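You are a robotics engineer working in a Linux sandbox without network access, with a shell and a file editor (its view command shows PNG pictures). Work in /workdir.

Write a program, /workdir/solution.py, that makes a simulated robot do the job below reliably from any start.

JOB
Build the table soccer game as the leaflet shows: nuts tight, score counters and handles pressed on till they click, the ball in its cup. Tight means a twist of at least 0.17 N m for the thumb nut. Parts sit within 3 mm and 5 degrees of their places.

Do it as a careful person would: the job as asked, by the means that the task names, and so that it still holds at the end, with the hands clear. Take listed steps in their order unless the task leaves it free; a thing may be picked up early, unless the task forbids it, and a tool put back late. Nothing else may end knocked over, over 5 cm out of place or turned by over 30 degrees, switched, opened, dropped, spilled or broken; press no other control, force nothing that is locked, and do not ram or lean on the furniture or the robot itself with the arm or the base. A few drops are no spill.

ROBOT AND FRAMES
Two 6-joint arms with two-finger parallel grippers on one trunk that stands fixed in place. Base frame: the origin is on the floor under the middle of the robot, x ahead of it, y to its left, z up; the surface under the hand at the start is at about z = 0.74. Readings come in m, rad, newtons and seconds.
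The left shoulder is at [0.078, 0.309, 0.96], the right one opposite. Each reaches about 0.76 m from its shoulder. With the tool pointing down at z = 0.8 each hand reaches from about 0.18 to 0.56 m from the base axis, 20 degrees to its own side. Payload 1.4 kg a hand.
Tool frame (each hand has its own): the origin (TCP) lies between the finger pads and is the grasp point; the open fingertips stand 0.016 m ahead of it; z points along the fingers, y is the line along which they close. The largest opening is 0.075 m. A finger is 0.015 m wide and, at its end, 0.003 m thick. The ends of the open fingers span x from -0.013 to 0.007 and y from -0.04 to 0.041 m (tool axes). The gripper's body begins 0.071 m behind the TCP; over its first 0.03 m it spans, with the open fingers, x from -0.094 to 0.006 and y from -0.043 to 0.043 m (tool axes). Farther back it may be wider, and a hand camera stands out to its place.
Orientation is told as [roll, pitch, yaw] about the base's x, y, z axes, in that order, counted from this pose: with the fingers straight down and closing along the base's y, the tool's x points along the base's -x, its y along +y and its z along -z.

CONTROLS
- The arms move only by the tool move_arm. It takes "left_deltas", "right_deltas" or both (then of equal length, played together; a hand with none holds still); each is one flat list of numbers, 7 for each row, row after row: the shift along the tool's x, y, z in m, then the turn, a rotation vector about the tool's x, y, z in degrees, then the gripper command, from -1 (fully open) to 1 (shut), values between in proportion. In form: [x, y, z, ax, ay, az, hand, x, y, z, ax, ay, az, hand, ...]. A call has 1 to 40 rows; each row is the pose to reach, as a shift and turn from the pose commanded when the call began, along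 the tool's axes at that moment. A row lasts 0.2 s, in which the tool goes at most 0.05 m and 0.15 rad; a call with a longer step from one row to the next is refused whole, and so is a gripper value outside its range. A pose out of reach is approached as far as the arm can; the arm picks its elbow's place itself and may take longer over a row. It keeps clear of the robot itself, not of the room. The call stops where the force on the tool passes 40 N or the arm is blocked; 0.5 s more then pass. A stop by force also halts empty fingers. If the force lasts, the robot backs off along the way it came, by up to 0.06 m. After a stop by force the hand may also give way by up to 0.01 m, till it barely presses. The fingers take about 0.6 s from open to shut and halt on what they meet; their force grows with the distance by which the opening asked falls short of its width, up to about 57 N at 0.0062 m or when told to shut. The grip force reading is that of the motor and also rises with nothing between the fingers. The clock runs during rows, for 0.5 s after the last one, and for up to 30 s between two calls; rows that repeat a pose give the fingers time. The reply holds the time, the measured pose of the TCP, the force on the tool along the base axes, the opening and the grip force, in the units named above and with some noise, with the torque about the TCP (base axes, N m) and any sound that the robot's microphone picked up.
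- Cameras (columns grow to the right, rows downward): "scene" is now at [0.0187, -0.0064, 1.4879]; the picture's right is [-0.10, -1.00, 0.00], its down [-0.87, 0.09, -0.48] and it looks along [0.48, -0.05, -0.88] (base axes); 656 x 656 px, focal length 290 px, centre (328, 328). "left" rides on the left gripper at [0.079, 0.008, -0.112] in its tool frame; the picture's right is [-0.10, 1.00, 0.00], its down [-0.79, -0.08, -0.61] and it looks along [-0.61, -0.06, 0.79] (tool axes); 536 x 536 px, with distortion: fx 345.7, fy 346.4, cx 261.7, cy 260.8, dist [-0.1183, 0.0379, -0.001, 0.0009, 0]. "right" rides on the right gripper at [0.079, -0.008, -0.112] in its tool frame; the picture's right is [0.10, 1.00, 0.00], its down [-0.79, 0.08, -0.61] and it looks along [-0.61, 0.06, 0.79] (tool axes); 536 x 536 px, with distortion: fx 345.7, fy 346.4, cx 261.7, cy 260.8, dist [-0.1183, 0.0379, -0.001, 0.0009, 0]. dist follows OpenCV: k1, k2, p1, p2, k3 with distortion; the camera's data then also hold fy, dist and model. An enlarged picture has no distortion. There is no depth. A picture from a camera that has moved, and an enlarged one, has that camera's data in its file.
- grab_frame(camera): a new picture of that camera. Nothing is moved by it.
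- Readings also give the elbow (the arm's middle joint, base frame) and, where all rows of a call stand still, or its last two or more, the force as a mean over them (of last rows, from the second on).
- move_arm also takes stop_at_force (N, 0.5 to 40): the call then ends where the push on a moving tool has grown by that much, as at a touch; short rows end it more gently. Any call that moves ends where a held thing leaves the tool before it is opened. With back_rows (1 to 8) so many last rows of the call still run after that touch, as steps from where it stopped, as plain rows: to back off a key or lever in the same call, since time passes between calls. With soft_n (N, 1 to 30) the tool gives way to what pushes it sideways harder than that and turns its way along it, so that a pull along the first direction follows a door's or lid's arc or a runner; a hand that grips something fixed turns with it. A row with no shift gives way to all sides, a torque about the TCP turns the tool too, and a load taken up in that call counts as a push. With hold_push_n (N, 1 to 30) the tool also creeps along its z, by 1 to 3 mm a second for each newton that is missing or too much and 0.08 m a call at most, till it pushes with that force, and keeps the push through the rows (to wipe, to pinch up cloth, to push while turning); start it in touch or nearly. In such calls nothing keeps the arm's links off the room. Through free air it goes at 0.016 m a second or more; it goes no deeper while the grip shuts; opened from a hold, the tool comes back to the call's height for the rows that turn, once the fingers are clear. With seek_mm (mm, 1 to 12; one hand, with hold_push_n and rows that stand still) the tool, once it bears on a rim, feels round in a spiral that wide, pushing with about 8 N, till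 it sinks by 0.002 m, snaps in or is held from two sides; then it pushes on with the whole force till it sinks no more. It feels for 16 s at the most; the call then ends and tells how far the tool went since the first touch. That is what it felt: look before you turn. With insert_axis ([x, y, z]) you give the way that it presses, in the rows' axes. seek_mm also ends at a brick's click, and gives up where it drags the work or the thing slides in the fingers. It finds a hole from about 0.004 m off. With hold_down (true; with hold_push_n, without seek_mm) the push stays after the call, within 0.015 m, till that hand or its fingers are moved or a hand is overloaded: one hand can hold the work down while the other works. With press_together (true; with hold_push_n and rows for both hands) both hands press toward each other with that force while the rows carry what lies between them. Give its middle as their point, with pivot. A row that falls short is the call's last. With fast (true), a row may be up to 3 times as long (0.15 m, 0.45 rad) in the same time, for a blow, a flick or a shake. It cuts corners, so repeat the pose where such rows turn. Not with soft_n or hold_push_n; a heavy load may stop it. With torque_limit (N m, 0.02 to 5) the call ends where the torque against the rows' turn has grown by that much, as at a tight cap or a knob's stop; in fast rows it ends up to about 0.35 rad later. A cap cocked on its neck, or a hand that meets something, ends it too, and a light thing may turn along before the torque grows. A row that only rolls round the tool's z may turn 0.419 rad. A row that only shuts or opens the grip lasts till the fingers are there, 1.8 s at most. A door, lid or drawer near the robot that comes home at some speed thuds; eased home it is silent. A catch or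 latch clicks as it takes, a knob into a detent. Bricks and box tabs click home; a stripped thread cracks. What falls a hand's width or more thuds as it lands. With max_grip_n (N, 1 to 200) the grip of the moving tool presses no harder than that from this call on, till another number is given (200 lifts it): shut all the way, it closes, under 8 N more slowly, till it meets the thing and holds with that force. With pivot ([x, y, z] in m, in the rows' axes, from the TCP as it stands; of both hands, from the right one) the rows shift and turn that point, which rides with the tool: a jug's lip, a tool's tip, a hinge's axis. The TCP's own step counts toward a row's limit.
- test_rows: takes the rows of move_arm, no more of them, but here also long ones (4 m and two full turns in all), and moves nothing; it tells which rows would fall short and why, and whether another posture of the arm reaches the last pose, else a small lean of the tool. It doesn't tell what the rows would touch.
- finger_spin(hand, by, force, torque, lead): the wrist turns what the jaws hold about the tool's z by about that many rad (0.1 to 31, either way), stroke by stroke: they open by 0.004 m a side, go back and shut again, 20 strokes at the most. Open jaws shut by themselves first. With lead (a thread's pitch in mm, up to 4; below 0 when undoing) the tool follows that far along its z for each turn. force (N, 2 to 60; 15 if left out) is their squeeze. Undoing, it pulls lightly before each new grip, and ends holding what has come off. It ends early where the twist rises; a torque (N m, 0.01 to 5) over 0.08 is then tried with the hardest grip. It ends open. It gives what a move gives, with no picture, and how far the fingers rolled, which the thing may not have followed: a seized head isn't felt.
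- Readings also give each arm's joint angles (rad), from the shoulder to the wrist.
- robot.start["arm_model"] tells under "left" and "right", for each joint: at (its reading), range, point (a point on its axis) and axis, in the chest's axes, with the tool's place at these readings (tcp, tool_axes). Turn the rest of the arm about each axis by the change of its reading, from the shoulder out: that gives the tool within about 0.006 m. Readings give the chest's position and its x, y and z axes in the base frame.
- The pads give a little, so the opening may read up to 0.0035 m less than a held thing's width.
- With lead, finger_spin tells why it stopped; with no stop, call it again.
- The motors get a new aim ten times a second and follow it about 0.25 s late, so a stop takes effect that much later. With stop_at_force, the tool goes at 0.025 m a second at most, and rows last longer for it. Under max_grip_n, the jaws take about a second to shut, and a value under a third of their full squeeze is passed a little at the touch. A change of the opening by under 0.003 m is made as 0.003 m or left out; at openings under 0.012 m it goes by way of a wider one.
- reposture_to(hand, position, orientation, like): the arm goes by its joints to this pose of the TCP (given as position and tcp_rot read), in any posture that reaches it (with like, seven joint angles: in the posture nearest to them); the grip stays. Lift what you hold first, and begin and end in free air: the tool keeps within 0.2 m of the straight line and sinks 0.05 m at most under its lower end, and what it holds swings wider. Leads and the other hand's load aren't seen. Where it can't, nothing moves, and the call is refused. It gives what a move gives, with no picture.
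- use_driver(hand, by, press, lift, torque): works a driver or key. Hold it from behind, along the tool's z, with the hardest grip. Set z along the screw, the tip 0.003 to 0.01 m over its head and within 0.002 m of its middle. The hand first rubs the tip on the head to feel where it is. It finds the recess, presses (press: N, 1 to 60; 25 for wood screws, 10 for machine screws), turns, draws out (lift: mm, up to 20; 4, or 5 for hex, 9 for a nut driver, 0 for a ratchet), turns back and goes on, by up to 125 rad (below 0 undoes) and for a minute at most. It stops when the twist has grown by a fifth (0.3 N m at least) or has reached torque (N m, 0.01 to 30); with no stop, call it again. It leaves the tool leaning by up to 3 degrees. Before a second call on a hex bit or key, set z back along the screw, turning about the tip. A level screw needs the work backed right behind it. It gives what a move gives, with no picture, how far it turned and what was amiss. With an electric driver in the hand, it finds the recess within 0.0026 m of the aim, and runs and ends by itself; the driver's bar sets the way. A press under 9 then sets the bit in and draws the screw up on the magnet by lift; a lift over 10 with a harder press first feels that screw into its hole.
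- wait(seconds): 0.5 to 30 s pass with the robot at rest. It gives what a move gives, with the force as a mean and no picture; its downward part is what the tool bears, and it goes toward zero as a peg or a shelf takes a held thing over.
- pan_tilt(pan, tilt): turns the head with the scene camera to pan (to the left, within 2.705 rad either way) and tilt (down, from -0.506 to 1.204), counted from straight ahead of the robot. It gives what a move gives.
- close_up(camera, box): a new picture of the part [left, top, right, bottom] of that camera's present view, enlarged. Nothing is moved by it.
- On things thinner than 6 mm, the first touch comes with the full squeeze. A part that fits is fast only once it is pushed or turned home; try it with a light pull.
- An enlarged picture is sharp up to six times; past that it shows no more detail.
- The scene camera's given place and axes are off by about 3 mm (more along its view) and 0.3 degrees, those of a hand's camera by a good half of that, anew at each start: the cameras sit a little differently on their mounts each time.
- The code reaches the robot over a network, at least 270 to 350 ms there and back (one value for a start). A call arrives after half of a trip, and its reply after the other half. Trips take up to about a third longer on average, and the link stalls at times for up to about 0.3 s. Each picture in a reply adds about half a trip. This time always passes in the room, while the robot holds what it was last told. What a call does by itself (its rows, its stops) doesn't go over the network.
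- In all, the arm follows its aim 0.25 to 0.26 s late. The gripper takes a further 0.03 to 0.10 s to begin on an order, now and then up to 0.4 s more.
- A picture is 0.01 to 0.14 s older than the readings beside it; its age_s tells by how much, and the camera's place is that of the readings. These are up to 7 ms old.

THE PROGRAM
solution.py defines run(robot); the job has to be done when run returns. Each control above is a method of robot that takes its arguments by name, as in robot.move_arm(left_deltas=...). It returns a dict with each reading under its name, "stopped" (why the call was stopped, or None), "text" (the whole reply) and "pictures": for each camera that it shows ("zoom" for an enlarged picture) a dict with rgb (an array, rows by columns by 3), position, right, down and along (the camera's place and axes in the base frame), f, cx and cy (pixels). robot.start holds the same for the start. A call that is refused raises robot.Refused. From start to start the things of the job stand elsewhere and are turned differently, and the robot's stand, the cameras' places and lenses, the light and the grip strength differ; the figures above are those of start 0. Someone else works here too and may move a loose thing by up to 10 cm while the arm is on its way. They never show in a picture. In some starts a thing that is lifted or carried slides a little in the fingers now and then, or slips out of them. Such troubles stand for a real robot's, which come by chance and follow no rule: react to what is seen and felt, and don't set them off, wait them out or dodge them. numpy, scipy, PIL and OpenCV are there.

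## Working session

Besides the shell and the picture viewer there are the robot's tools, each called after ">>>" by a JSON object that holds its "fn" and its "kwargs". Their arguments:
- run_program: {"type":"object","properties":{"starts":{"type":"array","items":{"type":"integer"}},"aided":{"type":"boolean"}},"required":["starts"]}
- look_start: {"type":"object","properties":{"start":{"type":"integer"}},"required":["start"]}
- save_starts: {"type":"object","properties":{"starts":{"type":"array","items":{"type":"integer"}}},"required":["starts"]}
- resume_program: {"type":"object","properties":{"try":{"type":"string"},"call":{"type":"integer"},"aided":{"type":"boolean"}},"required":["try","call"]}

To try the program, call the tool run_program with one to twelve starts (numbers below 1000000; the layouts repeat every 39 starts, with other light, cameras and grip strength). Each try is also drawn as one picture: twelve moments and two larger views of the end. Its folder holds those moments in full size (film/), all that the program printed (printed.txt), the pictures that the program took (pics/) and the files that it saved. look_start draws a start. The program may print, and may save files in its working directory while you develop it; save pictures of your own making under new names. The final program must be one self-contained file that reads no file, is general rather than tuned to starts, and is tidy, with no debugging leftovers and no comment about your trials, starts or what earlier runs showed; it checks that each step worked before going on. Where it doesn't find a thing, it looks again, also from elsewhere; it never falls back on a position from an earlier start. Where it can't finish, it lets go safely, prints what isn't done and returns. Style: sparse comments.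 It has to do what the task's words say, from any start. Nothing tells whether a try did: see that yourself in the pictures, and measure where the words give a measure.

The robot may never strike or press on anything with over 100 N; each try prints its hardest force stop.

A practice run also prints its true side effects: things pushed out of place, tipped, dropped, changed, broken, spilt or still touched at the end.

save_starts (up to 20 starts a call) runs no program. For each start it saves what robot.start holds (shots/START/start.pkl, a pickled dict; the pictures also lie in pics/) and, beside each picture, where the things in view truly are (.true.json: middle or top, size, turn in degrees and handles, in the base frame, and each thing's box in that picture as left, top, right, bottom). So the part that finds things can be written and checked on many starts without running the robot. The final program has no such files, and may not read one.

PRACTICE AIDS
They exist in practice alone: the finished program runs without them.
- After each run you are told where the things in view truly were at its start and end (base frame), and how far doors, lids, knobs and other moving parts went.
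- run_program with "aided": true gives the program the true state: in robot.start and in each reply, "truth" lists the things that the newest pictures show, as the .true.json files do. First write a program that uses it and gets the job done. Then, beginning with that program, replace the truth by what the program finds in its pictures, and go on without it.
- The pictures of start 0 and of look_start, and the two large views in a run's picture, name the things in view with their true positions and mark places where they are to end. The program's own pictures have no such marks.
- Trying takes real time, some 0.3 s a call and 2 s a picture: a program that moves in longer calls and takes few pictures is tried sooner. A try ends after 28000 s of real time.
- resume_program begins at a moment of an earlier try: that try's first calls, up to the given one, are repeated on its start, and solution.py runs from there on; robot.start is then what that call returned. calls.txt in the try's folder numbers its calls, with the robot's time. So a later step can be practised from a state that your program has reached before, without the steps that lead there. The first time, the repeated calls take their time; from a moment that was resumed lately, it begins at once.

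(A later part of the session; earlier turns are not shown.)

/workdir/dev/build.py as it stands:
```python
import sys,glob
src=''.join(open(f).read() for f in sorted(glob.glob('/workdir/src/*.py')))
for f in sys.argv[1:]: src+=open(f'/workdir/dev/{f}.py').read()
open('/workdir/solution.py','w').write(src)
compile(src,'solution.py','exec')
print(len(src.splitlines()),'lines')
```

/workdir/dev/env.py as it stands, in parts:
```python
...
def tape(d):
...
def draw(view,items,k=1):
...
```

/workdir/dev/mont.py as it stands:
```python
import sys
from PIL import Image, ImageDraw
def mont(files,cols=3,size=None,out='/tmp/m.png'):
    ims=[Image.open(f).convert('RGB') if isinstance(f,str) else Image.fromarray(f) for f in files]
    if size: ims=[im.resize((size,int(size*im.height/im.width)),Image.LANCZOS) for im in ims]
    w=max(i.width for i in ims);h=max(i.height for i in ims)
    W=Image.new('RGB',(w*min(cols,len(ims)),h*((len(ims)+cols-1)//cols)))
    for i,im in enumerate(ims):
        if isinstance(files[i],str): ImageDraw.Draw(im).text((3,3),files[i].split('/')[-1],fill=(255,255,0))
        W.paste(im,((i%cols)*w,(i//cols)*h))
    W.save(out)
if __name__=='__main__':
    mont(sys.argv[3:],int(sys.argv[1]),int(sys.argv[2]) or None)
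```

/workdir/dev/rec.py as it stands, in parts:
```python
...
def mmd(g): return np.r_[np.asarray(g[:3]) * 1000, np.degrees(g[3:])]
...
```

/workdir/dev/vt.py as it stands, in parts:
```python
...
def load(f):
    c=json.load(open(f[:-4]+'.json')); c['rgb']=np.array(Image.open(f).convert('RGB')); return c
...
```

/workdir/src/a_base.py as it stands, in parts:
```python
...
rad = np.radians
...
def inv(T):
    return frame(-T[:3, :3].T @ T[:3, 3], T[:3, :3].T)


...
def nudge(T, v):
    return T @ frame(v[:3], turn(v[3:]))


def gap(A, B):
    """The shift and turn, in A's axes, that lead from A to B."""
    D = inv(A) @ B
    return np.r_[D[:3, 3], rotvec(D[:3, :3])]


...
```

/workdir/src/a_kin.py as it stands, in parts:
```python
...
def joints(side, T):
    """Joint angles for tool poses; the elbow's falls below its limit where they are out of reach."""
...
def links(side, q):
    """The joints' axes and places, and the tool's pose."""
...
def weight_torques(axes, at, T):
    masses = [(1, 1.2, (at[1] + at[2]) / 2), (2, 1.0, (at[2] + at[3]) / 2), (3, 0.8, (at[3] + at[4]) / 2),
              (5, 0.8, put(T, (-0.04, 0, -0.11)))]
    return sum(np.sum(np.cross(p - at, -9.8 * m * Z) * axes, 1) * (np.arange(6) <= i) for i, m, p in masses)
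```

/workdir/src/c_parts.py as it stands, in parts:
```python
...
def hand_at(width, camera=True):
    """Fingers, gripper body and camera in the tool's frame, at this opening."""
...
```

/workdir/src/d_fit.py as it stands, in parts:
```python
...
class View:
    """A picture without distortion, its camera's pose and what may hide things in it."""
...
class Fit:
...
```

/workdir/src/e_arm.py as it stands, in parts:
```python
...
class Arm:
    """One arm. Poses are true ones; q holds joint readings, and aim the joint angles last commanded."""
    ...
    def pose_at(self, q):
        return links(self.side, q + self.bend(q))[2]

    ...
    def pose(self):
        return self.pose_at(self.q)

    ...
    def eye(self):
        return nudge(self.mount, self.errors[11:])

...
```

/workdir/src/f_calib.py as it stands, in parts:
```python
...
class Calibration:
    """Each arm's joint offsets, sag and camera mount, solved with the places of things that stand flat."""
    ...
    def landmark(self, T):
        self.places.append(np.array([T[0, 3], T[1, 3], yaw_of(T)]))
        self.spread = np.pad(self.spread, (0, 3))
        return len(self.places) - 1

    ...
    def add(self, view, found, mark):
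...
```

```bash
cd /workdir && cat runs/009_start5/printed.txt | head -60 | cut -c1-200; python3 - <<'E'
import sys; sys.path.insert(0,'/workdir/dev')
from env import *
for d in ('runs/009_start5','runs/009_start9'):
    T=tape(d)
    for n,k,r in T[-3:]:
        if n=='move_arm':
            a=np.array(list(k.values())[0]).reshape(-1,7); print(len(a)); print((a[:3]*[1000,1000,1000,1,1,1,1])); print(r if isinstance(r,str) else r['text'][:60], [kk for kk in r if not kk.startswith(('left','right'))] if isinstance(r,dict) else '')
E
```

```text
sync 0.9 [-0.03  0.01 -0.01  0.    0.    0.03] time: 0.9 | left_position: [0.2705, 0.4527, 1.0102] | left_tcp_rot: [0.017, 0.0, 0.0
sync 1.1 [-0.01 -0.03  0.04 -0.01  0.    0.01] time: 2.0 | left_position: [0.2705, 0.4527, 1.0102] | left_tcp_rot: [0.017, 0.0, 0.0
14 16.6 [ 21. -14. 138.  18.   3.   7.] right case [  1.36 -10.72   8.87  -1.71  -1.74  -1.28] 0.9 738
17 10.2 [ 41.  37.  63.  81. -20.  82.] right case [ 3.56  3.39  1.83 -0.14 -0.39  0.49] 0.95 916
17 5.8 [-5. 28. 86. 67. 34. 99.] right case [-2.14 -0.97 -2.   -0.39  0.21  0.11] 0.89 740
17 3.0 [ 41.  38.  63.  81. -20.  81.] right case [ 0.79  1.71  0.59  0.15 -0.03  0.2 ] 0.95 920
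17 2.7 [  5.  30.  76.  71.  15. -92.] right case [-0.11 -1.64 -1.64 -0.15  0.22 -0.19] 0.94 1002
17 2.7 [ 52.  20.  99.  54. -39. -77.] right case [ 0.57  0.7   2.61  0.32 -0.21  0.02] 0.89 737
17 1.9 [ 51.  20.  99.  54. -39. -77.] right case [ 1.22 -1.08  1.98  0.29 -0.14 -0.27] 0.88 737
17 1.7 [  5.  30.  76.  71.  15. -92.] right case [-0.06 -0.57 -2.06 -0.06  0.3  -0.13] 0.94 999
[ 0.22  0.35 -0.27  0.6   3.02 -3.11 -0.02  0.25  0.04 -0.05  0.  ] [ 0.18 -2.38  1.48 -0.13 -0.03 -0.01] [ 455.72 -127.36   -1.16] 41.6
7 36.1 [-38.  51.  30.  78. -17. -49.]    poor 0.5929302109918466
left case [-19.84   5.66 -45.79   3.69   5.42  -2.63] 0.88 786
6 11.8 [-57.  25.  94.  28.  16.  22.] left case [ 0.41  3.34  4.07  0.63 -0.31  0.45] 0.87 737
6 5.6 [-66.  50.  51.  63.  33.  61.] left case [1.98 0.2  0.18 0.48 0.39 0.14] 0.9 714
6 3.0 [-31.  39.  70.  50. -31. -53.] left case [ 1.03  1.56 -0.3  -0.26 -0.18  0.2 ] 0.88 743
6 2.3 [-31.  39.  71.  50. -31. -53.] left case [ 0.6   0.76 -0.64 -0.08 -0.01  0.14] 0.88 743
6 1.9 [-42.  22.  99.  24. -11. -15.] left case [-1.32 -0.63 -0.76  0.06 -0.03  0.04] 0.87 764
6 1.8 [-66.  50.  51.  63.  33.  61.] left case [-0.18 -0.16  1.09  0.18  0.07 -0.04] 0.9 714
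6 1.6 [-66.  50.  50.  63.  33.  61.] left case [ 0.05  0.17  0.93  0.11  0.01 -0.04] 0.9 707
[-0.82 -0.02 -1.99 -1.52  0.52  0.32  0.06  0.3   0.34  0.05  0.  ] [ 2.67 -2.63  1.6   0.12 -0.56 -0.61] [ 464.07 -149.51   -4.13] 77.6
   miss [ 1.47  0.01 -0.17 -0.21 -0.21 -0.07] lag [ 0.02  0.92 -0.05  0.17 -0.33 -0.33] dq [ 0.31 -0.23  0.27 -0.28 -0.19 -0.23]
   miss [ 0.21  0.3  -1.47 -0.21  0.08  0.11] lag [-0.3   0.94  0.16 -0.11  0.47  0.42] dq [-0.01 -0.25  0.03  0.01  0.1  -0.1 ]
right case [-2.34 -0.41 -0.75 -0.01 -0.   -0.04] 0.94 836
   after look [ 0.33  0.89 -1.8  -0.24 -0.03  0.16]
   miss [ 0.11 -0.19  0.04 -0.14  0.07  0.26] lag [-0.27  1.   -0.12  0.16  0.49  0.59] dq [-0.03 -0.18  0.27 -0.27  0.09 -0.23]
   miss [-0.92 -1.59  1.6   0.51 -0.13  0.  ] lag [-0.21  0.66 -0.56  0.02 -0.34  0.4 ] dq [-0.09  0.25 -0.04  0.26 -0.17  0.08]
   miss [-0.74  2.45 -2.69 -0.25 -0.11 -0.08] lag [ 0.1   1.06  0.3  -0.33  0.3   0.59] dq [ 0.23 -0.28 -0.23  0.36  0.19 -0.14]
   miss [ 0.47 -1.72 -0.38  0.38  0.35  0.02] lag [-0.22  0.74  0.49 -0.51 -0.16  0.38] dq [-0.08  0.18 -0.41  0.54 -0.36  0.06]
right case [-0.49 -0.3  -0.24  0.05 -0.05 -0.09] 0.97 645
   after look [ 1.05 -1.87 -0.05  0.36  0.29 -0.13]
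   miss [ 0.74  2.22  0.81 -0.25  0.07  0.23] lag [ 0.14  0.79  0.12 -0.1   0.32 -0.14] dq [ 0.17  0.02  0.16 -0.14  0.21 -0.39]
   miss [ 0.82 -0.71  1.46  0.12  0.26  0.12] lag [-0.18  0.55 -0.45  0.06 -0.4   0.5 ] dq [-0.06  0.26 -0.1   0.07 -0.11 -0.06]
   miss [-1.14 -0.04 -0.27 -0.02 -0.06 -0.33] lag [ 0.25  0.66  0.56 -0.31 -0.42  0.23] dq [ 0.08  0.15 -0.36  0.14  0.05  0.24]
   miss [ 0.1  -1.53 -0.29  0.11  0.05  0.01] lag [-0.07  0.59  0.55 -0.33 -0.35 -0.45] dq [-0.13  0.15 -0.35  0.15 -0.11  0.12]
right case [-0.24  0.71  0.15  0.2  -0.11 -0.01] 0.94 670
   after look [ 0.59 -1.98  0.06  0.11  0.05 -0.11]
   miss [-0.57  0.96 -0.92 -0.31 -0.01 -0.1 ] lag [ 0.25  0.64  0.79 -0.7   0.14 -0.45] dq [ 0.05  0.09 -0.41  0.45  0.27  0.05]
   miss [ 0.99 -1.1   1.64  0.15  0.1   0.34] lag [-0.08 -0.81  0.35 -0.13 -0.28 -0.23] dq [-0.15  0.08  0.23 -0.34 -0.18 -0.2 ]
   miss [ 0.21  0.08  0.69 -0.17  0.02  0.14] lag [-0.16  0.61  0.54 -0.33  0.29  0.54] dq [-0.07  0.13 -0.08  0.03  0.13 -0.07]
   miss [ 0.1   1.11  1.13 -0.16  0.45 -0.38] lag [ 0.07  0.3   0.73 -0.65 -0.22  0.27] dq [ 0.21  0.34 -0.26  0.35 -0.14  0.19]
right case [-1.19  0.97 -0.91  0.05 -0.05  0.23] 0.91 788
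   after look [ 0.36  0.62  1.43 -0.15  0.47 -0.46]
   miss [ 0.73  0.26  1.18 -0.17  0.   -0.05] lag [-0.13 -0.77  0.39 -0.3   0.26 -0.55] dq [-0.07  0.03  0.2  -0.17  0.14  0.13]
   miss [-0.21  1.16  0.47 -0.04  0.19  0.05] lag [ 0.09 -0.84 -0.43  0.04 -0.25 -0.23] dq [ 0.18  0.1  -0.08  0.11 -0.09 -0.22]
   miss [ 0.41  1.75 -1.03 -0.13 -0.23  0.06] lag [ 0.05  0.6   0.6  -0.33 -0.28 -0.21] dq [ 0.24 -0.11 -0.11 -0.06 -0.1  -0.27]
   miss [ 0.46 -0.31  0.65 -0.1  -0.07  0.01] lag [-0.16  0.68  0.08  0.02  0.29  0.45] dq [-0.   -0.18  0.42 -0.41  0.02  0.  ]
right case [-0.54 -0.63 -0.48 -0.1  -0.02 -0.  ] 0.96 689
   after look [ 0.39 -0.37  0.96 -0.06 -0.11 -0.07]
   miss [-1.65  1.59  0.01 -0.31 -0.22  0.2 ] lag [-0.13  0.51 -0.18  0.1   0.26 -0.35] dq [-0.04  0.11 -0.29 -0.25  0.06 -0.12]
   miss [ 2.87 -1.64  1.95  0.41  0.12 -0.55] lag [ 0.08 -0.69 -0.38  0.26 -0.14  0.14] dq [ 0.21 -0.06  0.63 -0.2  -0.22  0.3 ]
   miss [-1.35  0.72 -0.58  0.06 -0.17 -0.27] lag [ 0.05  0.64  0.29 -0.19  0.39  0.43] dq [ 0.23 -0.08 -0.17  0.   -0.05  0.03]
   miss [-0.83 -0.07 -0.14  0.1  -0.07 -0.16] lag [-0.24  0.54  0.28 -0.16  0.42  0.4 ] dq [ 0.09  0.02 -0.16 -0.03 -0.09  0.06]
right case [-0.07  0.32  0.74  0.31 -0.08 -0.15] 0.83 649
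   after look [-1.14 -0.47  0.1   0.17 -0.04 -0.33]
   miss [ 1.37  0.29 -0.   -0.13  0.18 -0.05] lag [-0.13  0.58  0.11 -0.3   0.24 -0.57] dq [-0.06 -0.06  0.09  0.13  0.07  0.12]
   miss [ 0.95  1.53  0.92  0.07  0.36 -0.  ] lag [-0.06  0.4  -0.51 -0.26 -0.1  -0.2 ] dq [ 0.33  0.15  0.04  0.05 -0.26 -0.3 ]
[[ 0.29  0.56  0.15  0.17  0.29  0.46]
 [-0.2  -0.77 -0.47 -0.24 -0.37 -0.53]]
REFUSED move_arm row 1 steps farther than a row can; nothing movedTraceback (most recent call last):
  File "<stdin>", line 4, in <module>
  File "/workdir/dev/env.py", line 7, in tape
    out=[]; f=open(d+'/tape.pkl','rb')
              ~~~~^^^^^^^^^^^^^^^^^^^^
FileNotFoundError: [Errno 2] No such file or directory: 'runs/009_start5/tape.pkl'
```

```bash
cd /workdir && ls runs/009_start5 runs/009_start9; ls runs/009_start5/pics | tail -4; tail -5 runs/009_start9/calls.txt
```

```text
runs/009_start5:
calls.txt
film
film.png
h_hand00.pkl
h_hand01.pkl
h_hand10.pkl
pics
printed.txt
solution.py
v_hand00.pkl
v_hand01.pkl
v_hand10.pkl

runs/009_start9:
calls.txt
film
film.png
pics
printed.txt
solution.py
096_zoom.json
096_zoom.png
101_zoom.json
101_zoom.png
5 8.2 s close_up
6 13.4 s move_arm
7 13.8 s close_up
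8 18.2 s move_arm
9 18.6 s close_up
```

>>> {"fn": "run_program", "kwargs": {"starts": [9]}}

```text
start 9: the program ran to its end; ended at 139 s after 86 calls; force stops 0; side effects: none; picture: runs/010_start9/film.png
truly, at the start (base frame, m): soccer game case middle [0.472, -0.129, 0.781], turned -89.0 degrees; red defense rod middle [0.432, 0.439, 0.776], turned -89.0 degrees; blue attack rod middle [0.415, 0.351, 0.776], turned -98.0 degrees; red attack rod middle [0.44, 0.483, 0.776], turned -98.0 degrees; blue defense rod middle [0.424, 0.395, 0.776], turned -89.0 degrees; goal middle [0.381, -0.337, 0.76], turned -31.0 degrees; side rail middle [0.408, 0.255, 0.746], turned -91.0 degrees; goal middle [0.596, -0.315, 0.76], turned -140.0 degrees; side rail middle [0.445, -0.47, 0.746], turned -77.0 degrees; small ball middle [0.247, -0.19, 0.751], turned 150.0 degrees; rod handle middle [0.258, 0.018, 0.75], turned 148.0 degrees; thumb nut middle [0.279, 0.164, 0.746], turned 78.0 degrees; rod handle middle [0.355, 0.098, 0.75], turned -12.0 degrees; thumb nut middle [0.265, -0.061, 0.746], turned 94.0 degrees; rod handle middle [0.415, 0.116, 0.75], turned 168.0 degrees; thumb nut middle [0.579, 0.176, 0.746], turned -109.0 degrees
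truly, at the end (base frame, m): soccer game case middle [0.472, -0.129, 0.781], turned -89.0 degrees; red defense rod middle [0.432, 0.439, 0.776], turned -89.0 degrees; blue attack rod middle [0.415, 0.351, 0.776], turned -98.0 degrees; red attack rod middle [0.44, 0.483, 0.776], turned -98.0 degrees; blue defense rod middle [0.424, 0.395, 0.776], turned -89.0 degrees; goal middle [0.381, -0.337, 0.76], turned -31.0 degrees; side rail middle [0.408, 0.255, 0.746], turned -91.0 degrees; goal middle [0.596, -0.315, 0.76], turned -140.0 degrees; side rail middle [0.445, -0.47, 0.746], turned -77.0 degrees; small ball middle [0.247, -0.19, 0.751], turned 150.0 degrees; rod handle middle [0.258, 0.018, 0.75], turned 148.0 degrees; thumb nut middle [0.279, 0.164, 0.746], turned 78.0 degrees; rod handle middle [0.355, 0.098, 0.75], turned -12.0 degrees; thumb nut middle [0.265, -0.061, 0.746], turned 94.0 degrees; rod handle middle [0.415, 0.116, 0.75], turned 168.0 degrees; thumb nut middle [0.579, 0.176, 0.746], turned -109.0 degrees
0.39] lag [ 0.03 -1.02 -0.52  0.71 -0.4  -0.39]
long2  6.00 q [ 5.64  5.68  5.58 -6.18  5.4   5.72] lag [0.36 0.32 0.42 0.18 0.6  0.28]
long2  0.00 q [ 0.23  0.83  0.91 -0.84  0.39  0.31] lag [-0.23 -0.83 -0.91  0.84 -0.39 -0.31]
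long5  6.00 q [ 5.77  5.49  5.27 -5.57  5.44  5.59] lag [ 0.23  0.51  0.73 -0.43  0.56  0.41]
long5  0.00 q [ 0.38  1.44  0.05 -0.31  0.19  0.5 ] lag [-0.38 -1.44 -0.05  0.31 -0.19 -0.5 ]
long5  6.00 q [ 5.83  5.35  5.21 -5.35  5.62  5.64] lag [ 0.17  0.65  0.79 -0.65  0.38  0.36]
long5  0.00 q [ 0.26  1.83 -0.31 -0.12  0.16  0.33] lag [-0.26 -1.83  0.31  0.12 -0.16 -0.33]
long10  6.00 q [ 5.73  5.65  5.29 -5.37  5.34  5.51] lag [ 0.27  0.35  0.71 -0.63  0.66  0.49]
long10  0.00 q [ 0.44  1.33  0.24 -0.46  0.39  0.33] lag [-0.44 -1.33 -0.24  0.46 -0.39 -0.33]
long10  6.00 q [ 5.53  5.52  5.13 -5.37  5.63  5.83] lag [ 0.47  0.48  0.87 -0.63  0.37  0.17]
long10  0.00 q [ 0.27  1.35 -0.06 -0.    0.38  0.27] lag [-0.27 -1.35  0.06  0.   -0.38 -0.27]
long20  6.00 q [ 5.81  5.51  5.25 -5.46  5.48  5.55] lag [ 0.19  0.49  0.75 -0.54  0.52  0.45]
long20  0.00 q [0.3  1.12 0.25 0.03 0.22 0.3 ] lag [-0.3  -1.12 -0.25 -0.03 -0.22 -0.3 ]
long20  6.00 q [ 5.68  5.51  5.01 -5.25  5.45  5.79] lag [ 0.32  0.49  0.99 -0.75  0.55  0.21]
long20  0.00 q [ 0.21  1.32  0.19 -0.34  0.41  0.44] lag [-0.21 -1.32 -0.19  0.34 -0.41 -0.44]
single1  0.33 q [ 0.06  1.6  -0.02  0.05  0.42  0.48] lag [-0.06  0.4   0.02 -0.05 -0.42 -0.48]
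single1  0.00 q [ 0.07  1.28 -0.12  0.02  0.23  0.41] lag [-0.07 -1.28  0.12 -0.02 -0.23 -0.41]
single1  0.33 q [ 0.04  1.51 -0.29  0.18  0.22  0.32] lag [-0.04  0.49  0.29 -0.18 -0.22 -0.32]
single1  0.00 q [ 0.02  0.93  0.06 -0.11  0.26  0.23] lag [-0.02 -0.93 -0.06  0.11 -0.26 -0.23]
single2  0.33 q [ 0.23  0.69  1.52 -0.23  0.18  0.02] lag [-0.23 -0.69  0.48  0.23 -0.18 -0.02]
single2  0.00 q [ 0.07  0.69  0.74 -0.14  0.19  0.12] lag [-0.07 -0.69 -0.74  0.14 -0.19 -0.12]
single2  0.33 q [0.09 0.63 1.25 0.1  0.19 0.11] lag [-0.09 -0.63  0.75 -0.1  -0.19 -0.11]
single2  0.00 q [0.05 0.6  0.66 0.03 0.12 0.04] lag [-0.05 -0.6  -0.66 -0.03 -0.12 -0.04]
single3  0.33 q [ 0.04  0.58  0.03 -1.33  0.15  0.05] lag [-0.04 -0.58 -0.03 -0.67 -0.15 -0.05]
single3  0.00 q [ 0.08  0.59 -0.05 -0.17  0.17  0.06] lag [-0.08 -0.59  0.05  0.17 -0.17 -0.06]
single3  0.33 q [-0.01  0.61 -0.22 -0.99  0.16  0.09] lag [ 0.01 -0.61  0.22 -1.01 -0.16 -0.09]
single3  0.00 q [ 0.08  0.56 -0.21 -0.32  0.06  0.12] lag [-0.08 -0.56  0.21  0.32 -0.06 -0.12]
```

```bash
cd /workdir && head -62 runs/010_start9/printed.txt | cut -c1-120; ls runs/010_start9
```

```text
sync 0.9 [ 0.01 -0.02  0.02 -0.    0.    0.11] time: 0.9 | left_position: [0.3159, 0.1142, 0.9701] | left_tcp_rot: [0.00
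step  0.00 q [ 0.15 -0.71  0.36  0.55  0.37 -0.41] lag [-0.15  0.71 -0.36 -0.55 -0.37  0.41]
step  0.15 q [ 0.26 -0.48  0.43  0.42  0.39 -0.29] lag [-0.11  0.63 -0.28 -0.57 -0.24  0.44]
step  0.30 q [ 0.3  -0.31  0.36  0.26  0.42 -0.15] lag [ 0.    0.61 -0.06 -0.56 -0.12  0.45]
step  0.45 q [ 0.33 -0.29  0.51 -0.48  0.44  0.05] lag [ 0.12  0.74 -0.06  0.03  0.01  0.4 ]
step  0.60 q [ 0.39 -0.14  0.61 -0.56  0.6   0.54] lag [ 0.21  0.74 -0.01 -0.04  0.    0.06]
step  0.75 q [ 0.49 -0.12  0.73 -0.69  0.58  0.45] lag [ 0.26  0.87  0.02 -0.06  0.17  0.3 ]
step  0.90 q [ 0.45  0.2   0.71 -0.71  0.72  0.94] lag [ 0.45  0.7   0.19 -0.19  0.18 -0.04]
step  1.05 q [ 0.59  0.27  0.72 -0.96  0.71  0.86] lag [ 0.46  0.78  0.33 -0.09  0.34  0.19]
step  1.20 q [ 0.94  0.32  1.17 -1.28  0.68  1.02] lag [0.26 0.88 0.03 0.08 0.52 0.18]
step  1.35 q [ 1.11  0.51  1.01 -1.15  0.83  1.24] lag [ 0.24  0.84  0.34 -0.2   0.52  0.11]
step  1.50 q [ 1.19  0.52  1.54 -1.45  1.24  1.28] lag [ 0.31  0.98 -0.04 -0.05  0.26  0.22]
step  1.65 q [ 1.36  1.03  1.53 -1.37  1.28  1.57] lag [ 0.29  0.62  0.12 -0.28  0.37  0.08]
step  1.80 q [ 1.5   1.06  1.54 -1.42  1.26  1.43] lag [ 0.3   0.74  0.26 -0.38  0.54  0.37]
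step  1.95 q [ 1.6   1.05  1.71 -1.56  1.71  1.73] lag [ 0.35  0.9   0.24 -0.39  0.24  0.22]
step  2.10 q [ 1.78  1.37  1.78 -1.67  1.74  1.95] lag [ 0.32  0.73  0.32 -0.43  0.36  0.15]
step  2.25 q [ 2.08  1.36  2.28 -2.09  1.74  1.99] lag [ 0.17  0.89 -0.03 -0.16  0.51  0.26]
step  2.40 q [ 2.24  1.36  2.46 -2.2   2.18  2.23] lag [ 0.16  1.04 -0.06 -0.2   0.22  0.17]
step  2.25 q [ 2.1   1.44  2.4  -2.11  2.18  2.25] lag [ 0.15  0.81 -0.15 -0.14  0.07 -0.  ]
step  2.10 q [ 2.    1.49  2.37 -2.01  2.17  2.24] lag [ 0.1   0.61 -0.27 -0.09 -0.07 -0.14]
step  1.95 q [ 1.94  1.42  2.41 -2.1   2.17  2.19] lag [ 0.01  0.53 -0.46  0.15 -0.22 -0.24]
step  1.80 q [ 1.84  1.41  2.36 -2.04  2.18  2.23] lag [-0.04  0.39 -0.56  0.24 -0.38 -0.43]
step  1.65 q [ 1.75  1.31  1.99 -1.57  1.98  2.09] lag [-0.1   0.34 -0.34 -0.08 -0.33 -0.44]
step  1.50 q [ 1.62  1.33  1.94 -1.68  1.93  1.71] lag [-0.12  0.17 -0.44  0.18 -0.43 -0.21]
step  1.35 q [ 1.51  1.39  1.76 -1.44  1.7   1.76] lag [-0.16 -0.04 -0.41  0.09 -0.35 -0.41]
step  1.20 q [ 1.3   1.28  1.98 -1.67  1.68  1.58] lag [-0.1  -0.08 -0.78  0.47 -0.48 -0.38]
step  1.05 q [ 1.05  1.36  1.47 -1.12  1.68  1.59] lag [-0.   -0.31 -0.42  0.07 -0.63 -0.54]
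step  0.90 q [ 1.06  1.42  1.05 -0.95  1.08  1.07] lag [-0.16 -0.52 -0.15  0.05 -0.18 -0.17]
step  0.75 q [ 0.93  1.39  0.69 -0.56  1.09  1.09] lag [-0.18 -0.64  0.06 -0.19 -0.34 -0.34]
step  0.60 q [ 0.67  1.32  0.72 -0.63  1.    0.89] lag [-0.07 -0.72 -0.12  0.03 -0.4  -0.29]
step  0.45 q [ 0.55  1.38  0.62 -0.48  1.    0.9 ] lag [-0.1  -0.93 -0.17  0.03 -0.55 -0.45]
step  0.30 q [ 0.37  1.27  0.43 -0.29  0.91  0.68] lag [-0.07 -0.97 -0.13 -0.01 -0.61 -0.38]
step  0.15 q [ 0.36  1.13  0.37 -0.21  0.28  0.35] lag [-0.21 -0.98 -0.22  0.06 -0.13 -0.2 ]
step  0.00 q [ 0.26  1.15  0.22 -0.08  0.28  0.34] lag [-0.26 -1.15 -0.22  0.08 -0.28 -0.34]
step -0.15 q [ 0.08  0.78  0.36 -0.25  0.12  0.11] lag [-0.23 -0.93 -0.51  0.4  -0.27 -0.26]
step -0.30 q [-0.06  0.88  0.17  0.12  0.19  0.14] lag [-0.24 -1.18 -0.47  0.18 -0.49 -0.44]
step -0.45 q [-0.12  0.79 -0.33  0.43  0.02 -0.19] lag [-0.33 -1.24 -0.12  0.02 -0.47 -0.26]
step -0.60 q [-0.38  0.67 -0.54  0.6  -0.13 -0.33] lag [-0.22 -1.27 -0.06  0.   -0.47 -0.27]
ramp1  2.00 q [ 2.11  0.76  2.28 -2.26  1.46  1.22] lag [-0.11  1.24 -0.28  0.26  0.54  0.78]
ramp1  0.00 q [ 0.91  0.68  0.57 -0.24  0.07 -0.25] lag [-0.91 -0.68 -0.57  0.24 -0.07  0.25]
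ramp1  2.00 q [ 1.92  1.04  1.22 -1.54  1.49  1.41] lag [ 0.08  0.96  0.78 -0.46  0.51  0.59]
ramp1  0.00 q [ 0.48  0.99  0.6  -0.3   0.36  0.12] lag [-0.48 -0.99 -0.6   0.3  -0.36 -0.12]
ramp2  2.00 q [ 1.78  1.47  0.88 -1.33  1.51  1.55] lag [ 0.22  0.53  1.12 -0.67  0.49  0.45]
ramp2  0.00 q [ 0.37  1.29  0.67 -0.16  0.19  0.12] lag [-0.37 -1.29 -0.67  0.16 -0.19 -0.12]
ramp2  2.00 q [ 1.85  1.45  1.35 -1.5   1.52  1.31] lag [ 0.15  0.55  0.65 -0.5   0.48  0.69]
ramp2  0.00 q [ 0.32  1.33 -0.18  0.25  0.38  0.22] lag [-0.32 -1.33  0.18 -0.25 -0.38 -0.22]
ramp4  2.00 q [ 1.61  1.54  1.38 -1.67  1.67  1.83] lag [ 0.39  0.46  0.62 -0.33  0.33  0.17]
ramp4  0.00 q [ 0.15  1.39 -0.02  0.15  0.52  0.39] lag [-0.15 -1.39  0.02 -0.15 -0.52 -0.39]
ramp4  2.00 q [ 1.73  1.42  1.19 -1.47  1.59  1.72] lag [ 0.27  0.58  0.81 -0.53  0.41  0.28]
ramp4  0.00 q [ 0.24  1.27  0.15 -0.01  0.29  0.41] lag [-0.24 -1.27 -0.15  0.01 -0.29 -0.41]
ramp8  2.00 q [ 1.83  1.36  1.51 -1.56  1.57  1.61] lag [ 0.17  0.64  0.49 -0.44  0.43  0.39]
ramp8  0.00 q [ 0.14  1.2   0.28 -0.19  0.64  0.46] lag [-0.14 -1.2  -0.28  0.19 -0.64 -0.46]
ramp8  2.00 q [ 1.78  1.35  1.91 -2.07  1.61  1.49] lag [0.22 0.65 0.09 0.07 0.39 0.51]
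ramp8  0.00 q [ 0.21  1.17 -0.17  0.29  0.52  0.38] lag [-0.21 -1.17  0.17 -0.29 -0.52 -0.38]
still  0.00 q [ 0.13  1.13 -0.27  0.37  0.51  0.35] lag [-0.13 -1.13  0.27 -0.37 -0.51 -0.35]
still  0.00 q [ 0.11  1.16 -0.39  0.46  0.51  0.37] lag [-0.11 -1.16  0.39 -0.46 -0.51 -0.37]
still  0.00 q [ 0.1   1.08 -0.3   0.34  0.51  0.38] lag [-0.1  -1.08  0.3  -0.34 -0.51 -0.38]
long2  6.00 q [ 5.96  5.37  5.26 -5.35  5.46  5.28] lag [ 0.04  0.63  0.74 -0.65  0.54  0.72]
long2  0.00 q [-0.03  1.02  0.52 -0.71  0.4   0.39] lag [ 0.03 -1.02 -0.52  0.71 -0.4  -0.39]
long2  6.00 q [ 5.64  5.68  5.58 -6.18  5.4   5.72] lag [0.36 0.32 0.42 0.18 0.6  0.28]
long2  0.00 q [ 0.23  0.83  0.91 -0.84  0.39  0.31] lag [-0.23 -0.83 -0.91  0.84 -0.39 -0.31]
long5  6.00 q [ 5.77  5.49  5.27 -5.57  5.44  5.59] lag [ 0.23  0.51  0.73 -0.43  0.56  0.41]
calls.txt
film
film.png
pics
printed.txt
solution.py
```

```bash
cd /workdir && sed -i "s/s.f = not getattr(robot, 'replay', False)/s.f = getattr(robot, 'replay', False) is not True/" dev/rec.py && python3 dev/build.py rec x0 x1 && python3 - <<'E'
import sys; sys.path.insert(0,'/workdir/dev')
from env import *
ims=[]
for t in ('00','01','10'):
    p=pickle.load(open(f'runs/009_start5/v_hand{t}.pkl','rb')); T,w=pickle.load(open(f'runs/009_start5/h_hand{t}.pkl','rb'))
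    ims.append(draw(View(p,p['pose']),[(hand_at(round(w*1000)),T)]))
mont(ims,3,536)
E
```

```text
792 lines
```

>>> {"fn": "run_program", "kwargs": {"starts": [9]}}

```text
start 9: the program crashed; ended at 20 s after 10 calls; force stops 0; side effects: none; picture: runs/011_start9/film.png
truly, at the start (base frame, m): soccer game case middle [0.472, -0.129, 0.781], turned -89.0 degrees; red defense rod middle [0.432, 0.439, 0.776], turned -89.0 degrees; blue attack rod middle [0.415, 0.351, 0.776], turned -98.0 degrees; red attack rod middle [0.44, 0.483, 0.776], turned -98.0 degrees; blue defense rod middle [0.424, 0.395, 0.776], turned -89.0 degrees; goal middle [0.381, -0.337, 0.76], turned -31.0 degrees; side rail middle [0.408, 0.255, 0.746], turned -91.0 degrees; goal middle [0.596, -0.315, 0.76], turned -140.0 degrees; side rail middle [0.445, -0.47, 0.746], turned -77.0 degrees; small ball middle [0.247, -0.19, 0.751], turned 150.0 degrees; rod handle middle [0.258, 0.018, 0.75], turned 148.0 degrees; thumb nut middle [0.279, 0.164, 0.746], turned 78.0 degrees; rod handle middle [0.355, 0.098, 0.75], turned -12.0 degrees; thumb nut middle [0.265, -0.061, 0.746], turned 94.0 degrees; rod handle middle [0.415, 0.116, 0.75], turned 168.0 degrees; thumb nut middle [0.579, 0.176, 0.746], turned -109.0 degrees
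truly, at the end (base frame, m): soccer game case middle [0.472, -0.129, 0.781], turned -89.0 degrees; red defense rod middle [0.432, 0.439, 0.776], turned -89.0 degrees; blue attack rod middle [0.415, 0.351, 0.776], turned -98.0 degrees; red attack rod middle [0.44, 0.483, 0.776], turned -98.0 degrees; blue defense rod middle [0.424, 0.395, 0.776], turned -89.0 degrees; goal middle [0.381, -0.337, 0.76], turned -31.0 degrees; side rail middle [0.408, 0.255, 0.746], turned -91.0 degrees; goal middle [0.596, -0.315, 0.76], turned -140.0 degrees; small ball middle [0.247, -0.19, 0.751], turned 150.0 degrees; rod handle middle [0.258, 0.018, 0.75], turned 148.0 degrees; thumb nut middle [0.279, 0.164, 0.746], turned 78.0 degrees; rod handle middle [0.355, 0.098, 0.75], turned -12.0 degrees; thumb nut middle [0.265, -0.061, 0.746], turned 94.0 degrees; rod handle middle [0.415, 0.116, 0.75], turned 168.0 degrees; thumb nut middle [0.579, 0.176, 0.746], turned -109.0 degrees; rod handle middle [0.432, 0.036, 0.75], turned -32.0 degrees
sync 0.9 [-0.02  0.11 -0.13  0.11 -0.06  0.02] time: 0.9 | left_position: [0.3159, 0.1142, 0.9701] | left_tcp_rot: [0.005, -0.009, 
sync 1.1 [ 0.01 -0.02  0.02 -0.    0.    0.11] time: 2.0 | left_position: [0.3159, 0.1142, 0.9701] | left_tcp_rot: [0.005, -0.009, 
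13 17.0 [-5. 31. 80. 70. 38. 96.] right case [-3.63 -3.81 -7.55 -0.27  0.35 -0.4 ] 0.88 753
12 9.5 [ 41.  -5. 129.  24. -22. -33.] right case [-1.67  0.03  2.33  0.35  0.09 -0.02] 0.9 700
15 5.3 [ 40.  27.  80.  66. -18.  48.] right case [ 1.57 -3.07  1.33  0.15  0.01 -0.01] 0.93 1000
REFUSED move_arm row 1 steps farther than a row can; nothing moved
Traceback (most recent call last):
  File "solution.py", line 759, in run
    L, R, cal, mark = calibrate(robot)
                      ~~~~~~~~~^^^^^^^
  File "solution.py", line 749, in calibrate
    g, _, T = max(best); travel(arm, T); print(len(best), round(g, 1), np.degrees(arm.q).round(), end=' ')
                         ~~~~~~^^^^^^^^
  File "solution.py", line 727, in travel
    arm.follow(path, rest=2)
    ~~~~~~~~~~^^^^^^^^^^^^^^
  File "solution.py", line 499, in follow
    done = self.send(aims + aims[-1:] * rest, **options)
  File "solution.py", line 490, in send
    self.read(self.robot.move_arm(**{self.side + "_deltas": self.rows(aims[i:i + 40])}, **options))
              ~~~~~~~~~~~~~~~~~~~^^^^^^^^^^^^^^^^^^^^^^^^^^^^^^^^^^^^^^^^^^^^^^^^^^^^^^^^^^^^^^^^^
  File "solution.py", line 701, in call
    r = getattr(s.r, name)(**k)
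Refused: row 1 steps farther than a row can; nothing moved
```

```bash
cd /workdir && python3 - <<'E'
import sys; sys.path.insert(0,'/workdir/dev')
from env import *
T=tape('runs/011_start9')
for n,k,r in T[-5:]:
    if n=='move_arm':
        a=np.array(list(k.values())[0]).reshape(-1,7); print(len(a)); print((a[:3]*[1000,1000,1000,1,1,1,1])); print(r if isinstance(r,str) else r['text'][:60], [kk for kk in r if not kk.startswith(('left','right'))] if isinstance(r,dict) else '')
E
```

```text
20
[[ -8.73   7.12   1.15  -0.09   2.67   2.03  -1.  ]
 [-14.77  16.75   8.22   0.16   6.18   6.43  -1.  ]
 [-21.71  27.45  15.45   1.25   9.94  11.35  -1.  ]]
time: 13.6
left_position: [0.3159, 0.1141, 0.9701]
left_tcp_ ['stopped', 'text', 'time', 'chest position', 'chest axes', 'head pan, tilt', 'pictures']
24
[[  0.75   1.7    2.32  -0.     1.92  -4.08  -1.  ]
 [ -3.9    1.58   2.48   0.39   3.23  -9.63  -1.  ]
 [-10.86  -1.58   3.75   1.04   4.78 -15.32  -1.  ]]
time: 18.4
left_position: [0.3159, 0.1141, 0.9701]
left_tcp_ ['stopped', 'text', 'time', 'chest position', 'chest axes', 'head pan, tilt', 'pictures']
10
[[-1.1  31.08 -0.26  8.02 -2.49 31.62 -1.  ]
 [ 0.21 25.65 -0.88  6.76 -1.85 26.6  -1.  ]
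 [ 1.12 19.69 -1.33  5.34 -1.27 20.99 -1.  ]]
row 1 steps farther than a row can; nothing moved 
```

View /tmp/m.png

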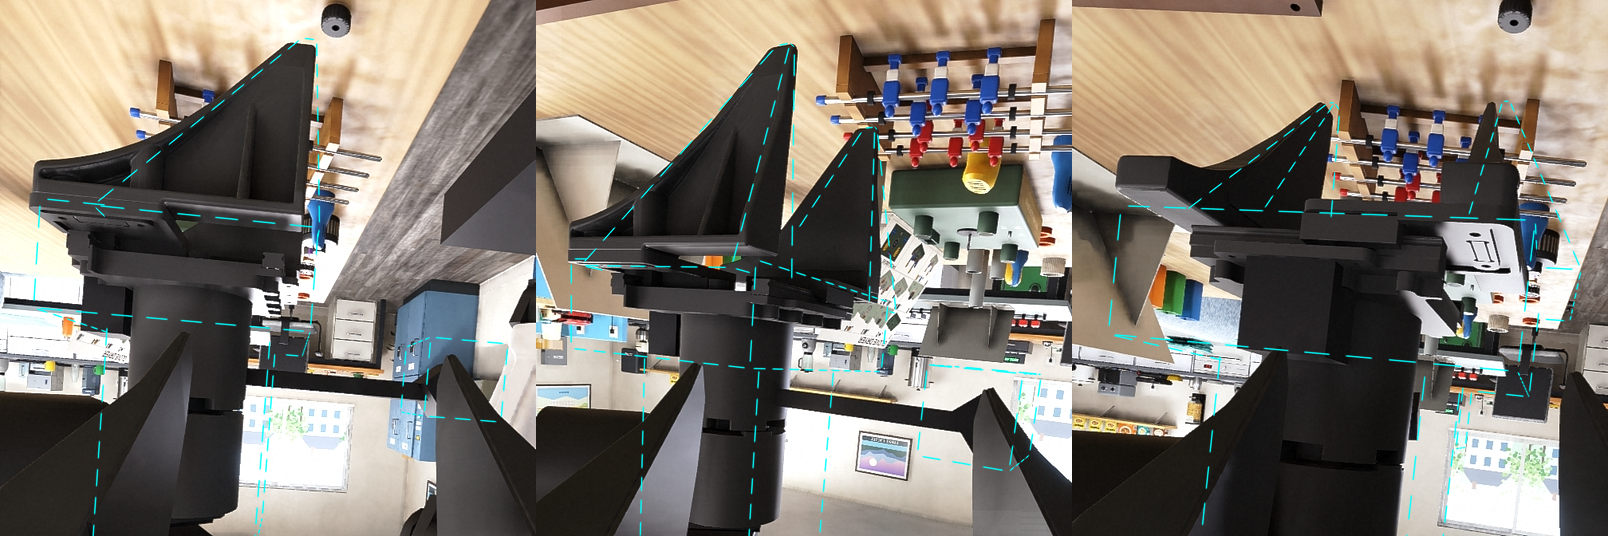

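```bash
cd /workdir && python3 - <<'E'
import sys; sys.path.insert(0,'/workdir/dev')
from env import *
T=tape('runs/011_start9')
print(T[-3][2]['text'])
T=tape('runs/011_start9')
print(T[1][2]['text'][-300:])
E
sed -n '/REFUSED/,$p' runs/009_start5/printed.txt | head -3
```

```text
time: 18.4
left_position: [0.3159, 0.1141, 0.9701]
left_tcp_rot: [0.005, -0.007, -0.002]
left_contact_force: [-1.0, 0.3, -0.6]
left_ft_torque: [-0.01, -0.04, 0.0]
left_grip_width: 0.075
left_grasp_force: 0.0
left_joint angles: [0.559, 0.307, 0.0, 1.508, 1.323, 1.58, 0.557]
left_elbow: [0.1449, 0.247, 1.212]
right_position: [0.413, -0.1108, 0.9572]
right_tcp_rot: [-0.305, 0.143, 1.501]
right_contact_force: [-1.7, -0.9, -0.8]
right_ft_torque: [-0.03, -0.02, 0.01]
right_grip_width: 0.075
right_grasp_force: 0.1
right_joint angles: [0.7, 0.475, 0.0, 1.391, 1.148, 1.883, -0.843]
right_elbow: [0.1679, -0.209, 1.1951]
right hand out of reach, approached as far as the arm can: row 16 (row 16: the arm would meet the other arm; short by 0.006 m and 0.087 rad)
right joints allow a turn about the tool's z of: [2.967, -1.222]
chest position: [-0.0, -0.0001, 0.9598]
chest axes: [[1.0, 0.0, 0.0], [0.0, 1.0, 0.0], [0.0, 0.0, 1.0]]
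head pan, tilt: [0.028, 1.052]
0.01, -0.01]
right_grip_width: 0.075
right_grasp_force: 0.1
right_joint angles: [0.438, 0.098, 0.0, 1.599, 1.438, 1.562, 0.436]
right_elbow: [0.102, -0.2811, 1.2232]
chest position: [-0.0, -0.0001, 0.9598]
chest axes: [[1.0, 0.0, 0.0], [0.0, 1.0, 0.0], [0.0, 0.0, 1.0]]
head pan, tilt: [0.028, 1.052]
REFUSED move_arm row 1 steps farther than a row can; nothing moved
Traceback (most recent call last):
```

```bash
cd /workdir && cat > dev/cal1.py <<'E'
from env import *
D=pickle.load(open('/tmp/kin.pkl','rb'))
class Rb: pass
for s,rec in D.items():
    rb=Rb(); rb.start=pickle.load(open(f'/workdir/shots/{s}/start.pkl','rb'))
    A={h:Arm(rb,h) for h in ('left','right')}; cal=Calibration(A.values()); mark=cal.landmark(rec[0]['T0'])
    rec=[r for r in rec if r['score']>0.7]; t0=time.time()
    for r in rec:
        v=Rb(); v.arm=A[r['h']]; v.q=joints(r['h'],r['cam']@inv(v.arm.mount)); v.pose=r['cam']; r['v']=v
        cal.add(v,Fit(r['cam']@r['rel'],1,1,r['spread']),mark)
    print(s,len(rec),[sum(r['h']==h for r in rec) for h in A],'case err',mmd(gap(rec[0]['T0'],cal.pose(mark))),round(time.time()-t0,1))
    for h,a in A.items():
        E=np.array([mmd(gap(cal.pose(mark),a.pose_at(r['v'].q)@a.eye@r['rel'])) for r in rec if r['h']==h])
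        if len(E): print('  ',h,np.degrees(a.errors[:11]),mmd(a.errors[11:]),'rms',np.sqrt((E**2).mean(0)))
E
cd dev && python3 cal1.py
```

```text
1 60 [28, 32] case err [  3.95 -24.79   0.     0.     0.    -2.62] 1.3
   left [-2.93  0.59 -0.27 -4.3   1.14  1.15  0.01 -0.08  0.25  0.4   0.02] [-1.09 -0.59  1.52 -0.04  0.12  0.15] rms [3.95 5.9  7.54 0.75 0.58 0.15]
   right [-2.9   0.   -1.74  0.88 -0.51  5.21  0.06  0.43  0.47 -0.18 -0.02] [-1.1   0.22  3.93  0.15 -0.06 -0.03] rms [0.8  1.07 0.92 0.12 0.11 0.14]
2 52 [20, 32] case err [0.1  9.82 0.   0.   0.   0.9 ] 0.7
   left [ 1.17  0.15 -1.57  2.74  1.1  -0.98  0.06  0.35  0.27  0.12  0.  ] [ 1.14  0.23 -0.48  0.09  0.12  0.03] rms [1.43 1.48 1.76 0.11 0.08 0.15]
   right [ 0.55 -0.28 -1.81 -0.78  1.22 -2.12  0.05  0.47  0.46 -0.34  0.  ] [-0.15 -0.26  1.78  0.28  0.05  0.06] rms [0.63 0.95 0.51 0.12 0.14 0.13]
3 62 [30, 32] case err [  7.88 -10.6    0.     0.     0.    -1.62] 0.8
   left [-0.45 -0.32 -0.52 -3.35 -2.45 -1.91  0.03  0.15  0.1   0.15  0.01] [ 0.51 -0.81 -1.27  0.11  0.02 -0.  ] rms [0.83 1.07 0.74 0.08 0.07 0.13]
   right [-1.68 -0.33 -1.21 -0.92  0.23 -0.57  0.03  0.37  0.26 -0.12 -0.01] [ 1.41 -0.58 -0.08  0.24 -0.03 -0.11] rms [0.66 1.12 0.53 0.1  0.08 0.12]
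4 64 [32, 32] case err [11.83  2.47  0.    0.    0.    0.4 ] 1.0
   left [-0.15 -0.25 -0.8  -1.56  2.26  1.84  0.06  0.16  0.44  0.31  0.02] [ 0.53  1.54 -1.01  0.06  0.03 -0.03] rms [1.14 0.93 1.   0.1  0.1  0.13]
   right [ 0.25 -0.65 -0.72 -4.05  1.16  5.13  0.05  0.35  0.34 -0.19 -0.01] [ 0.54  0.19  3.83  0.2   0.02 -0.06] rms [0.59 0.97 0.47 0.13 0.1  0.13]
```

```bash
cd /workdir/dev && cat > cal2.py <<'E'
from env import *
from scipy.optimize import least_squares
D=pickle.load(open('/tmp/kin.pkl','rb'))
class Rb: pass
for s,rec in D.items():
    rb=Rb(); rb.start=pickle.load(open(f'/workdir/shots/{s}/start.pkl','rb'))
    for h in ('left','right'):
        a=Arm(rb,h); R=[r for r in rec if r['score']>0.75 and r['h']==h]; prev=None
        for r in [r for r in rec if r['h']==h]:
            r['qq']=joints(h,r['cam']@inv(a.mount)); r['tau']=weight_torques(*links(h,r['qq']))
            if prev is None: r['dir']=np.zeros(6)
            else: d=r['qq']-prev['qq']; r['dir']=np.where(np.abs(d)>rad(.3),np.sign(d),prev['dir'])
            prev=r
        def res(x,raw=False):
            C=nudge(rec[0]['T0'],np.r_[x[29:31],0,0,0,x[31]]); out=[]
            for r in R:
                q=r['qq']+x[:6]+np.r_[0,x[6:11]]*r['tau']+x[17:23]*np.tanh(r['tau']/0.08)-x[23:29]*r['dir']*(1-np.abs(np.tanh(r['tau']/0.08)))
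                out.append(gap(C,links(h,q)[2]@nudge(a.mount,x[11:17])@r['rel']))
            out=np.array(out)
            if raw: return out
            return np.r_[(out/np.r_[[.0005]*3,[rad(.1)]*3]).ravel(),x/np.r_[[.05]*6,[.02]*5,.0015,.0015,.003,[.003]*3,.001,1e-5,1e-5,.004,.004,.004,[.004]*6,.0004,.0004,.006]]
        x=least_squares(res,np.zeros(32),loss='soft_l1',x_scale=.01).x; E=res(x,True); E=np.c_[E[:,:3]*1000,np.degrees(E[:,3:])]
        print(s,h[0],'off',np.degrees(x[:6]),'sag',np.degrees(x[6:10]),'mt',mmd(x[11:17]),'\n     bl',np.degrees(x[20:23]),np.degrees(x[23:29]),'med',np.median(np.abs(E),0)*1.48)
print(np.percentile([r['tau'] for r in rec],[5,50,95],axis=0))
E
python3 cal2.py
```

```text
1 l off [-0.42 -1.01  6.09 -5.16  1.1   1.2 ] sag [ 0.05 -0.87  0.47  0.62] mt [-1.26 -0.93  0.12 -0.07  0.19  0.19] 
     bl [-0.01  0.03  0.19] [ 0.01 -0.    0.   -0.04  0.    0.03] med [0.93 1.1  0.69 0.12 0.09 0.17]
1 r off [-0.05  0.65 -2.69  1.27 -0.42  5.5 ] sag [0.01 0.48 0.26 0.54] mt [-2.06  0.23  5.6   0.22 -0.    0.03] 
     bl [ 0.03 -0.17 -0.21] [-0.   -0.    0.   -0.03 -0.09 -0.01] med [0.75 1.   0.69 0.09 0.08 0.17]
2 l off [ 0.62  1.65 -1.72  4.35  0.94 -1.18] sag [ 0.05 -0.14  0.08 -1.8 ] mt [ 2.1  -0.31  2.24  0.15  0.27  0.08] 
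     bl [ 0.02  0.25 -0.04] [-0.09 -0.    0.    0.    0.33  0.05] med [1.15 1.05 0.73 0.09 0.05 0.09]
2 r off [-0.79 -0.59 -0.51 -0.7   1.37 -2.18] sag [0.05 0.27 0.09 0.17] mt [ 0.18 -0.16  1.85  0.43 -0.    0.  ] 
     bl [ 0.15 -0.12 -0.02] [-0.    0.    0.   -0.03  0.    0.02] med [0.5  0.8  0.43 0.1  0.07 0.14]
3 l off [ 0.62 -1.09  1.26 -3.55 -2.51 -1.96] sag [ 0.05 -0.03  0.19  0.38] mt [ 0.38 -1.19 -1.82  0.06  0.06  0.04] 
     bl [-0.1   0.05  0.27] [ 0.05  0.    0.   -0.3  -0.01  0.05] med [0.8  1.15 0.75 0.06 0.09 0.16]
3 r off [-0.3  -0.79  1.1  -0.93  0.38 -0.62] sag [ 0.04  0.02  0.26 -1.41] mt [ 2.58  0.17  0.31  0.42 -0.13 -0.17] 
     bl [0.06 0.17 0.02] [-0.02  0.    0.    0.07  0.01  0.01] med [0.6  1.07 0.44 0.09 0.06 0.14]
4 l off [-1.28 -0.68  2.82 -1.74  2.1   1.58] sag [ 0.05 -0.37  0.64  0.18] mt [ 0.5   1.58 -0.76  0.08  0.06  0.02] 
     bl [-0.13  0.03  0.13] [-0.03  0.   -0.   -0.02  0.01  0.06] med [1.17 0.91 0.71 0.09 0.11 0.12]
4 r off [-0.1  -1.19  1.2  -3.6   1.3   5.45] sag [ 0.05  0.    0.49 -0.66] mt [ 1.49 -0.76  5.27  0.29 -0.05 -0.1 ] 
     bl [ 0.09  0.03 -0.1 ] [-0.03 -0.    0.   -0.    0.03 -0.01] med [0.5  0.69 0.3  0.1  0.07 0.16]
[[ 0.    4.3   4.89 -0.21 -0.19 -0.01]
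 [ 0.    8.32  5.42  0.29  0.01 -0.  ]
 [ 0.   11.31  5.6   0.46  0.16  0.01]]
```

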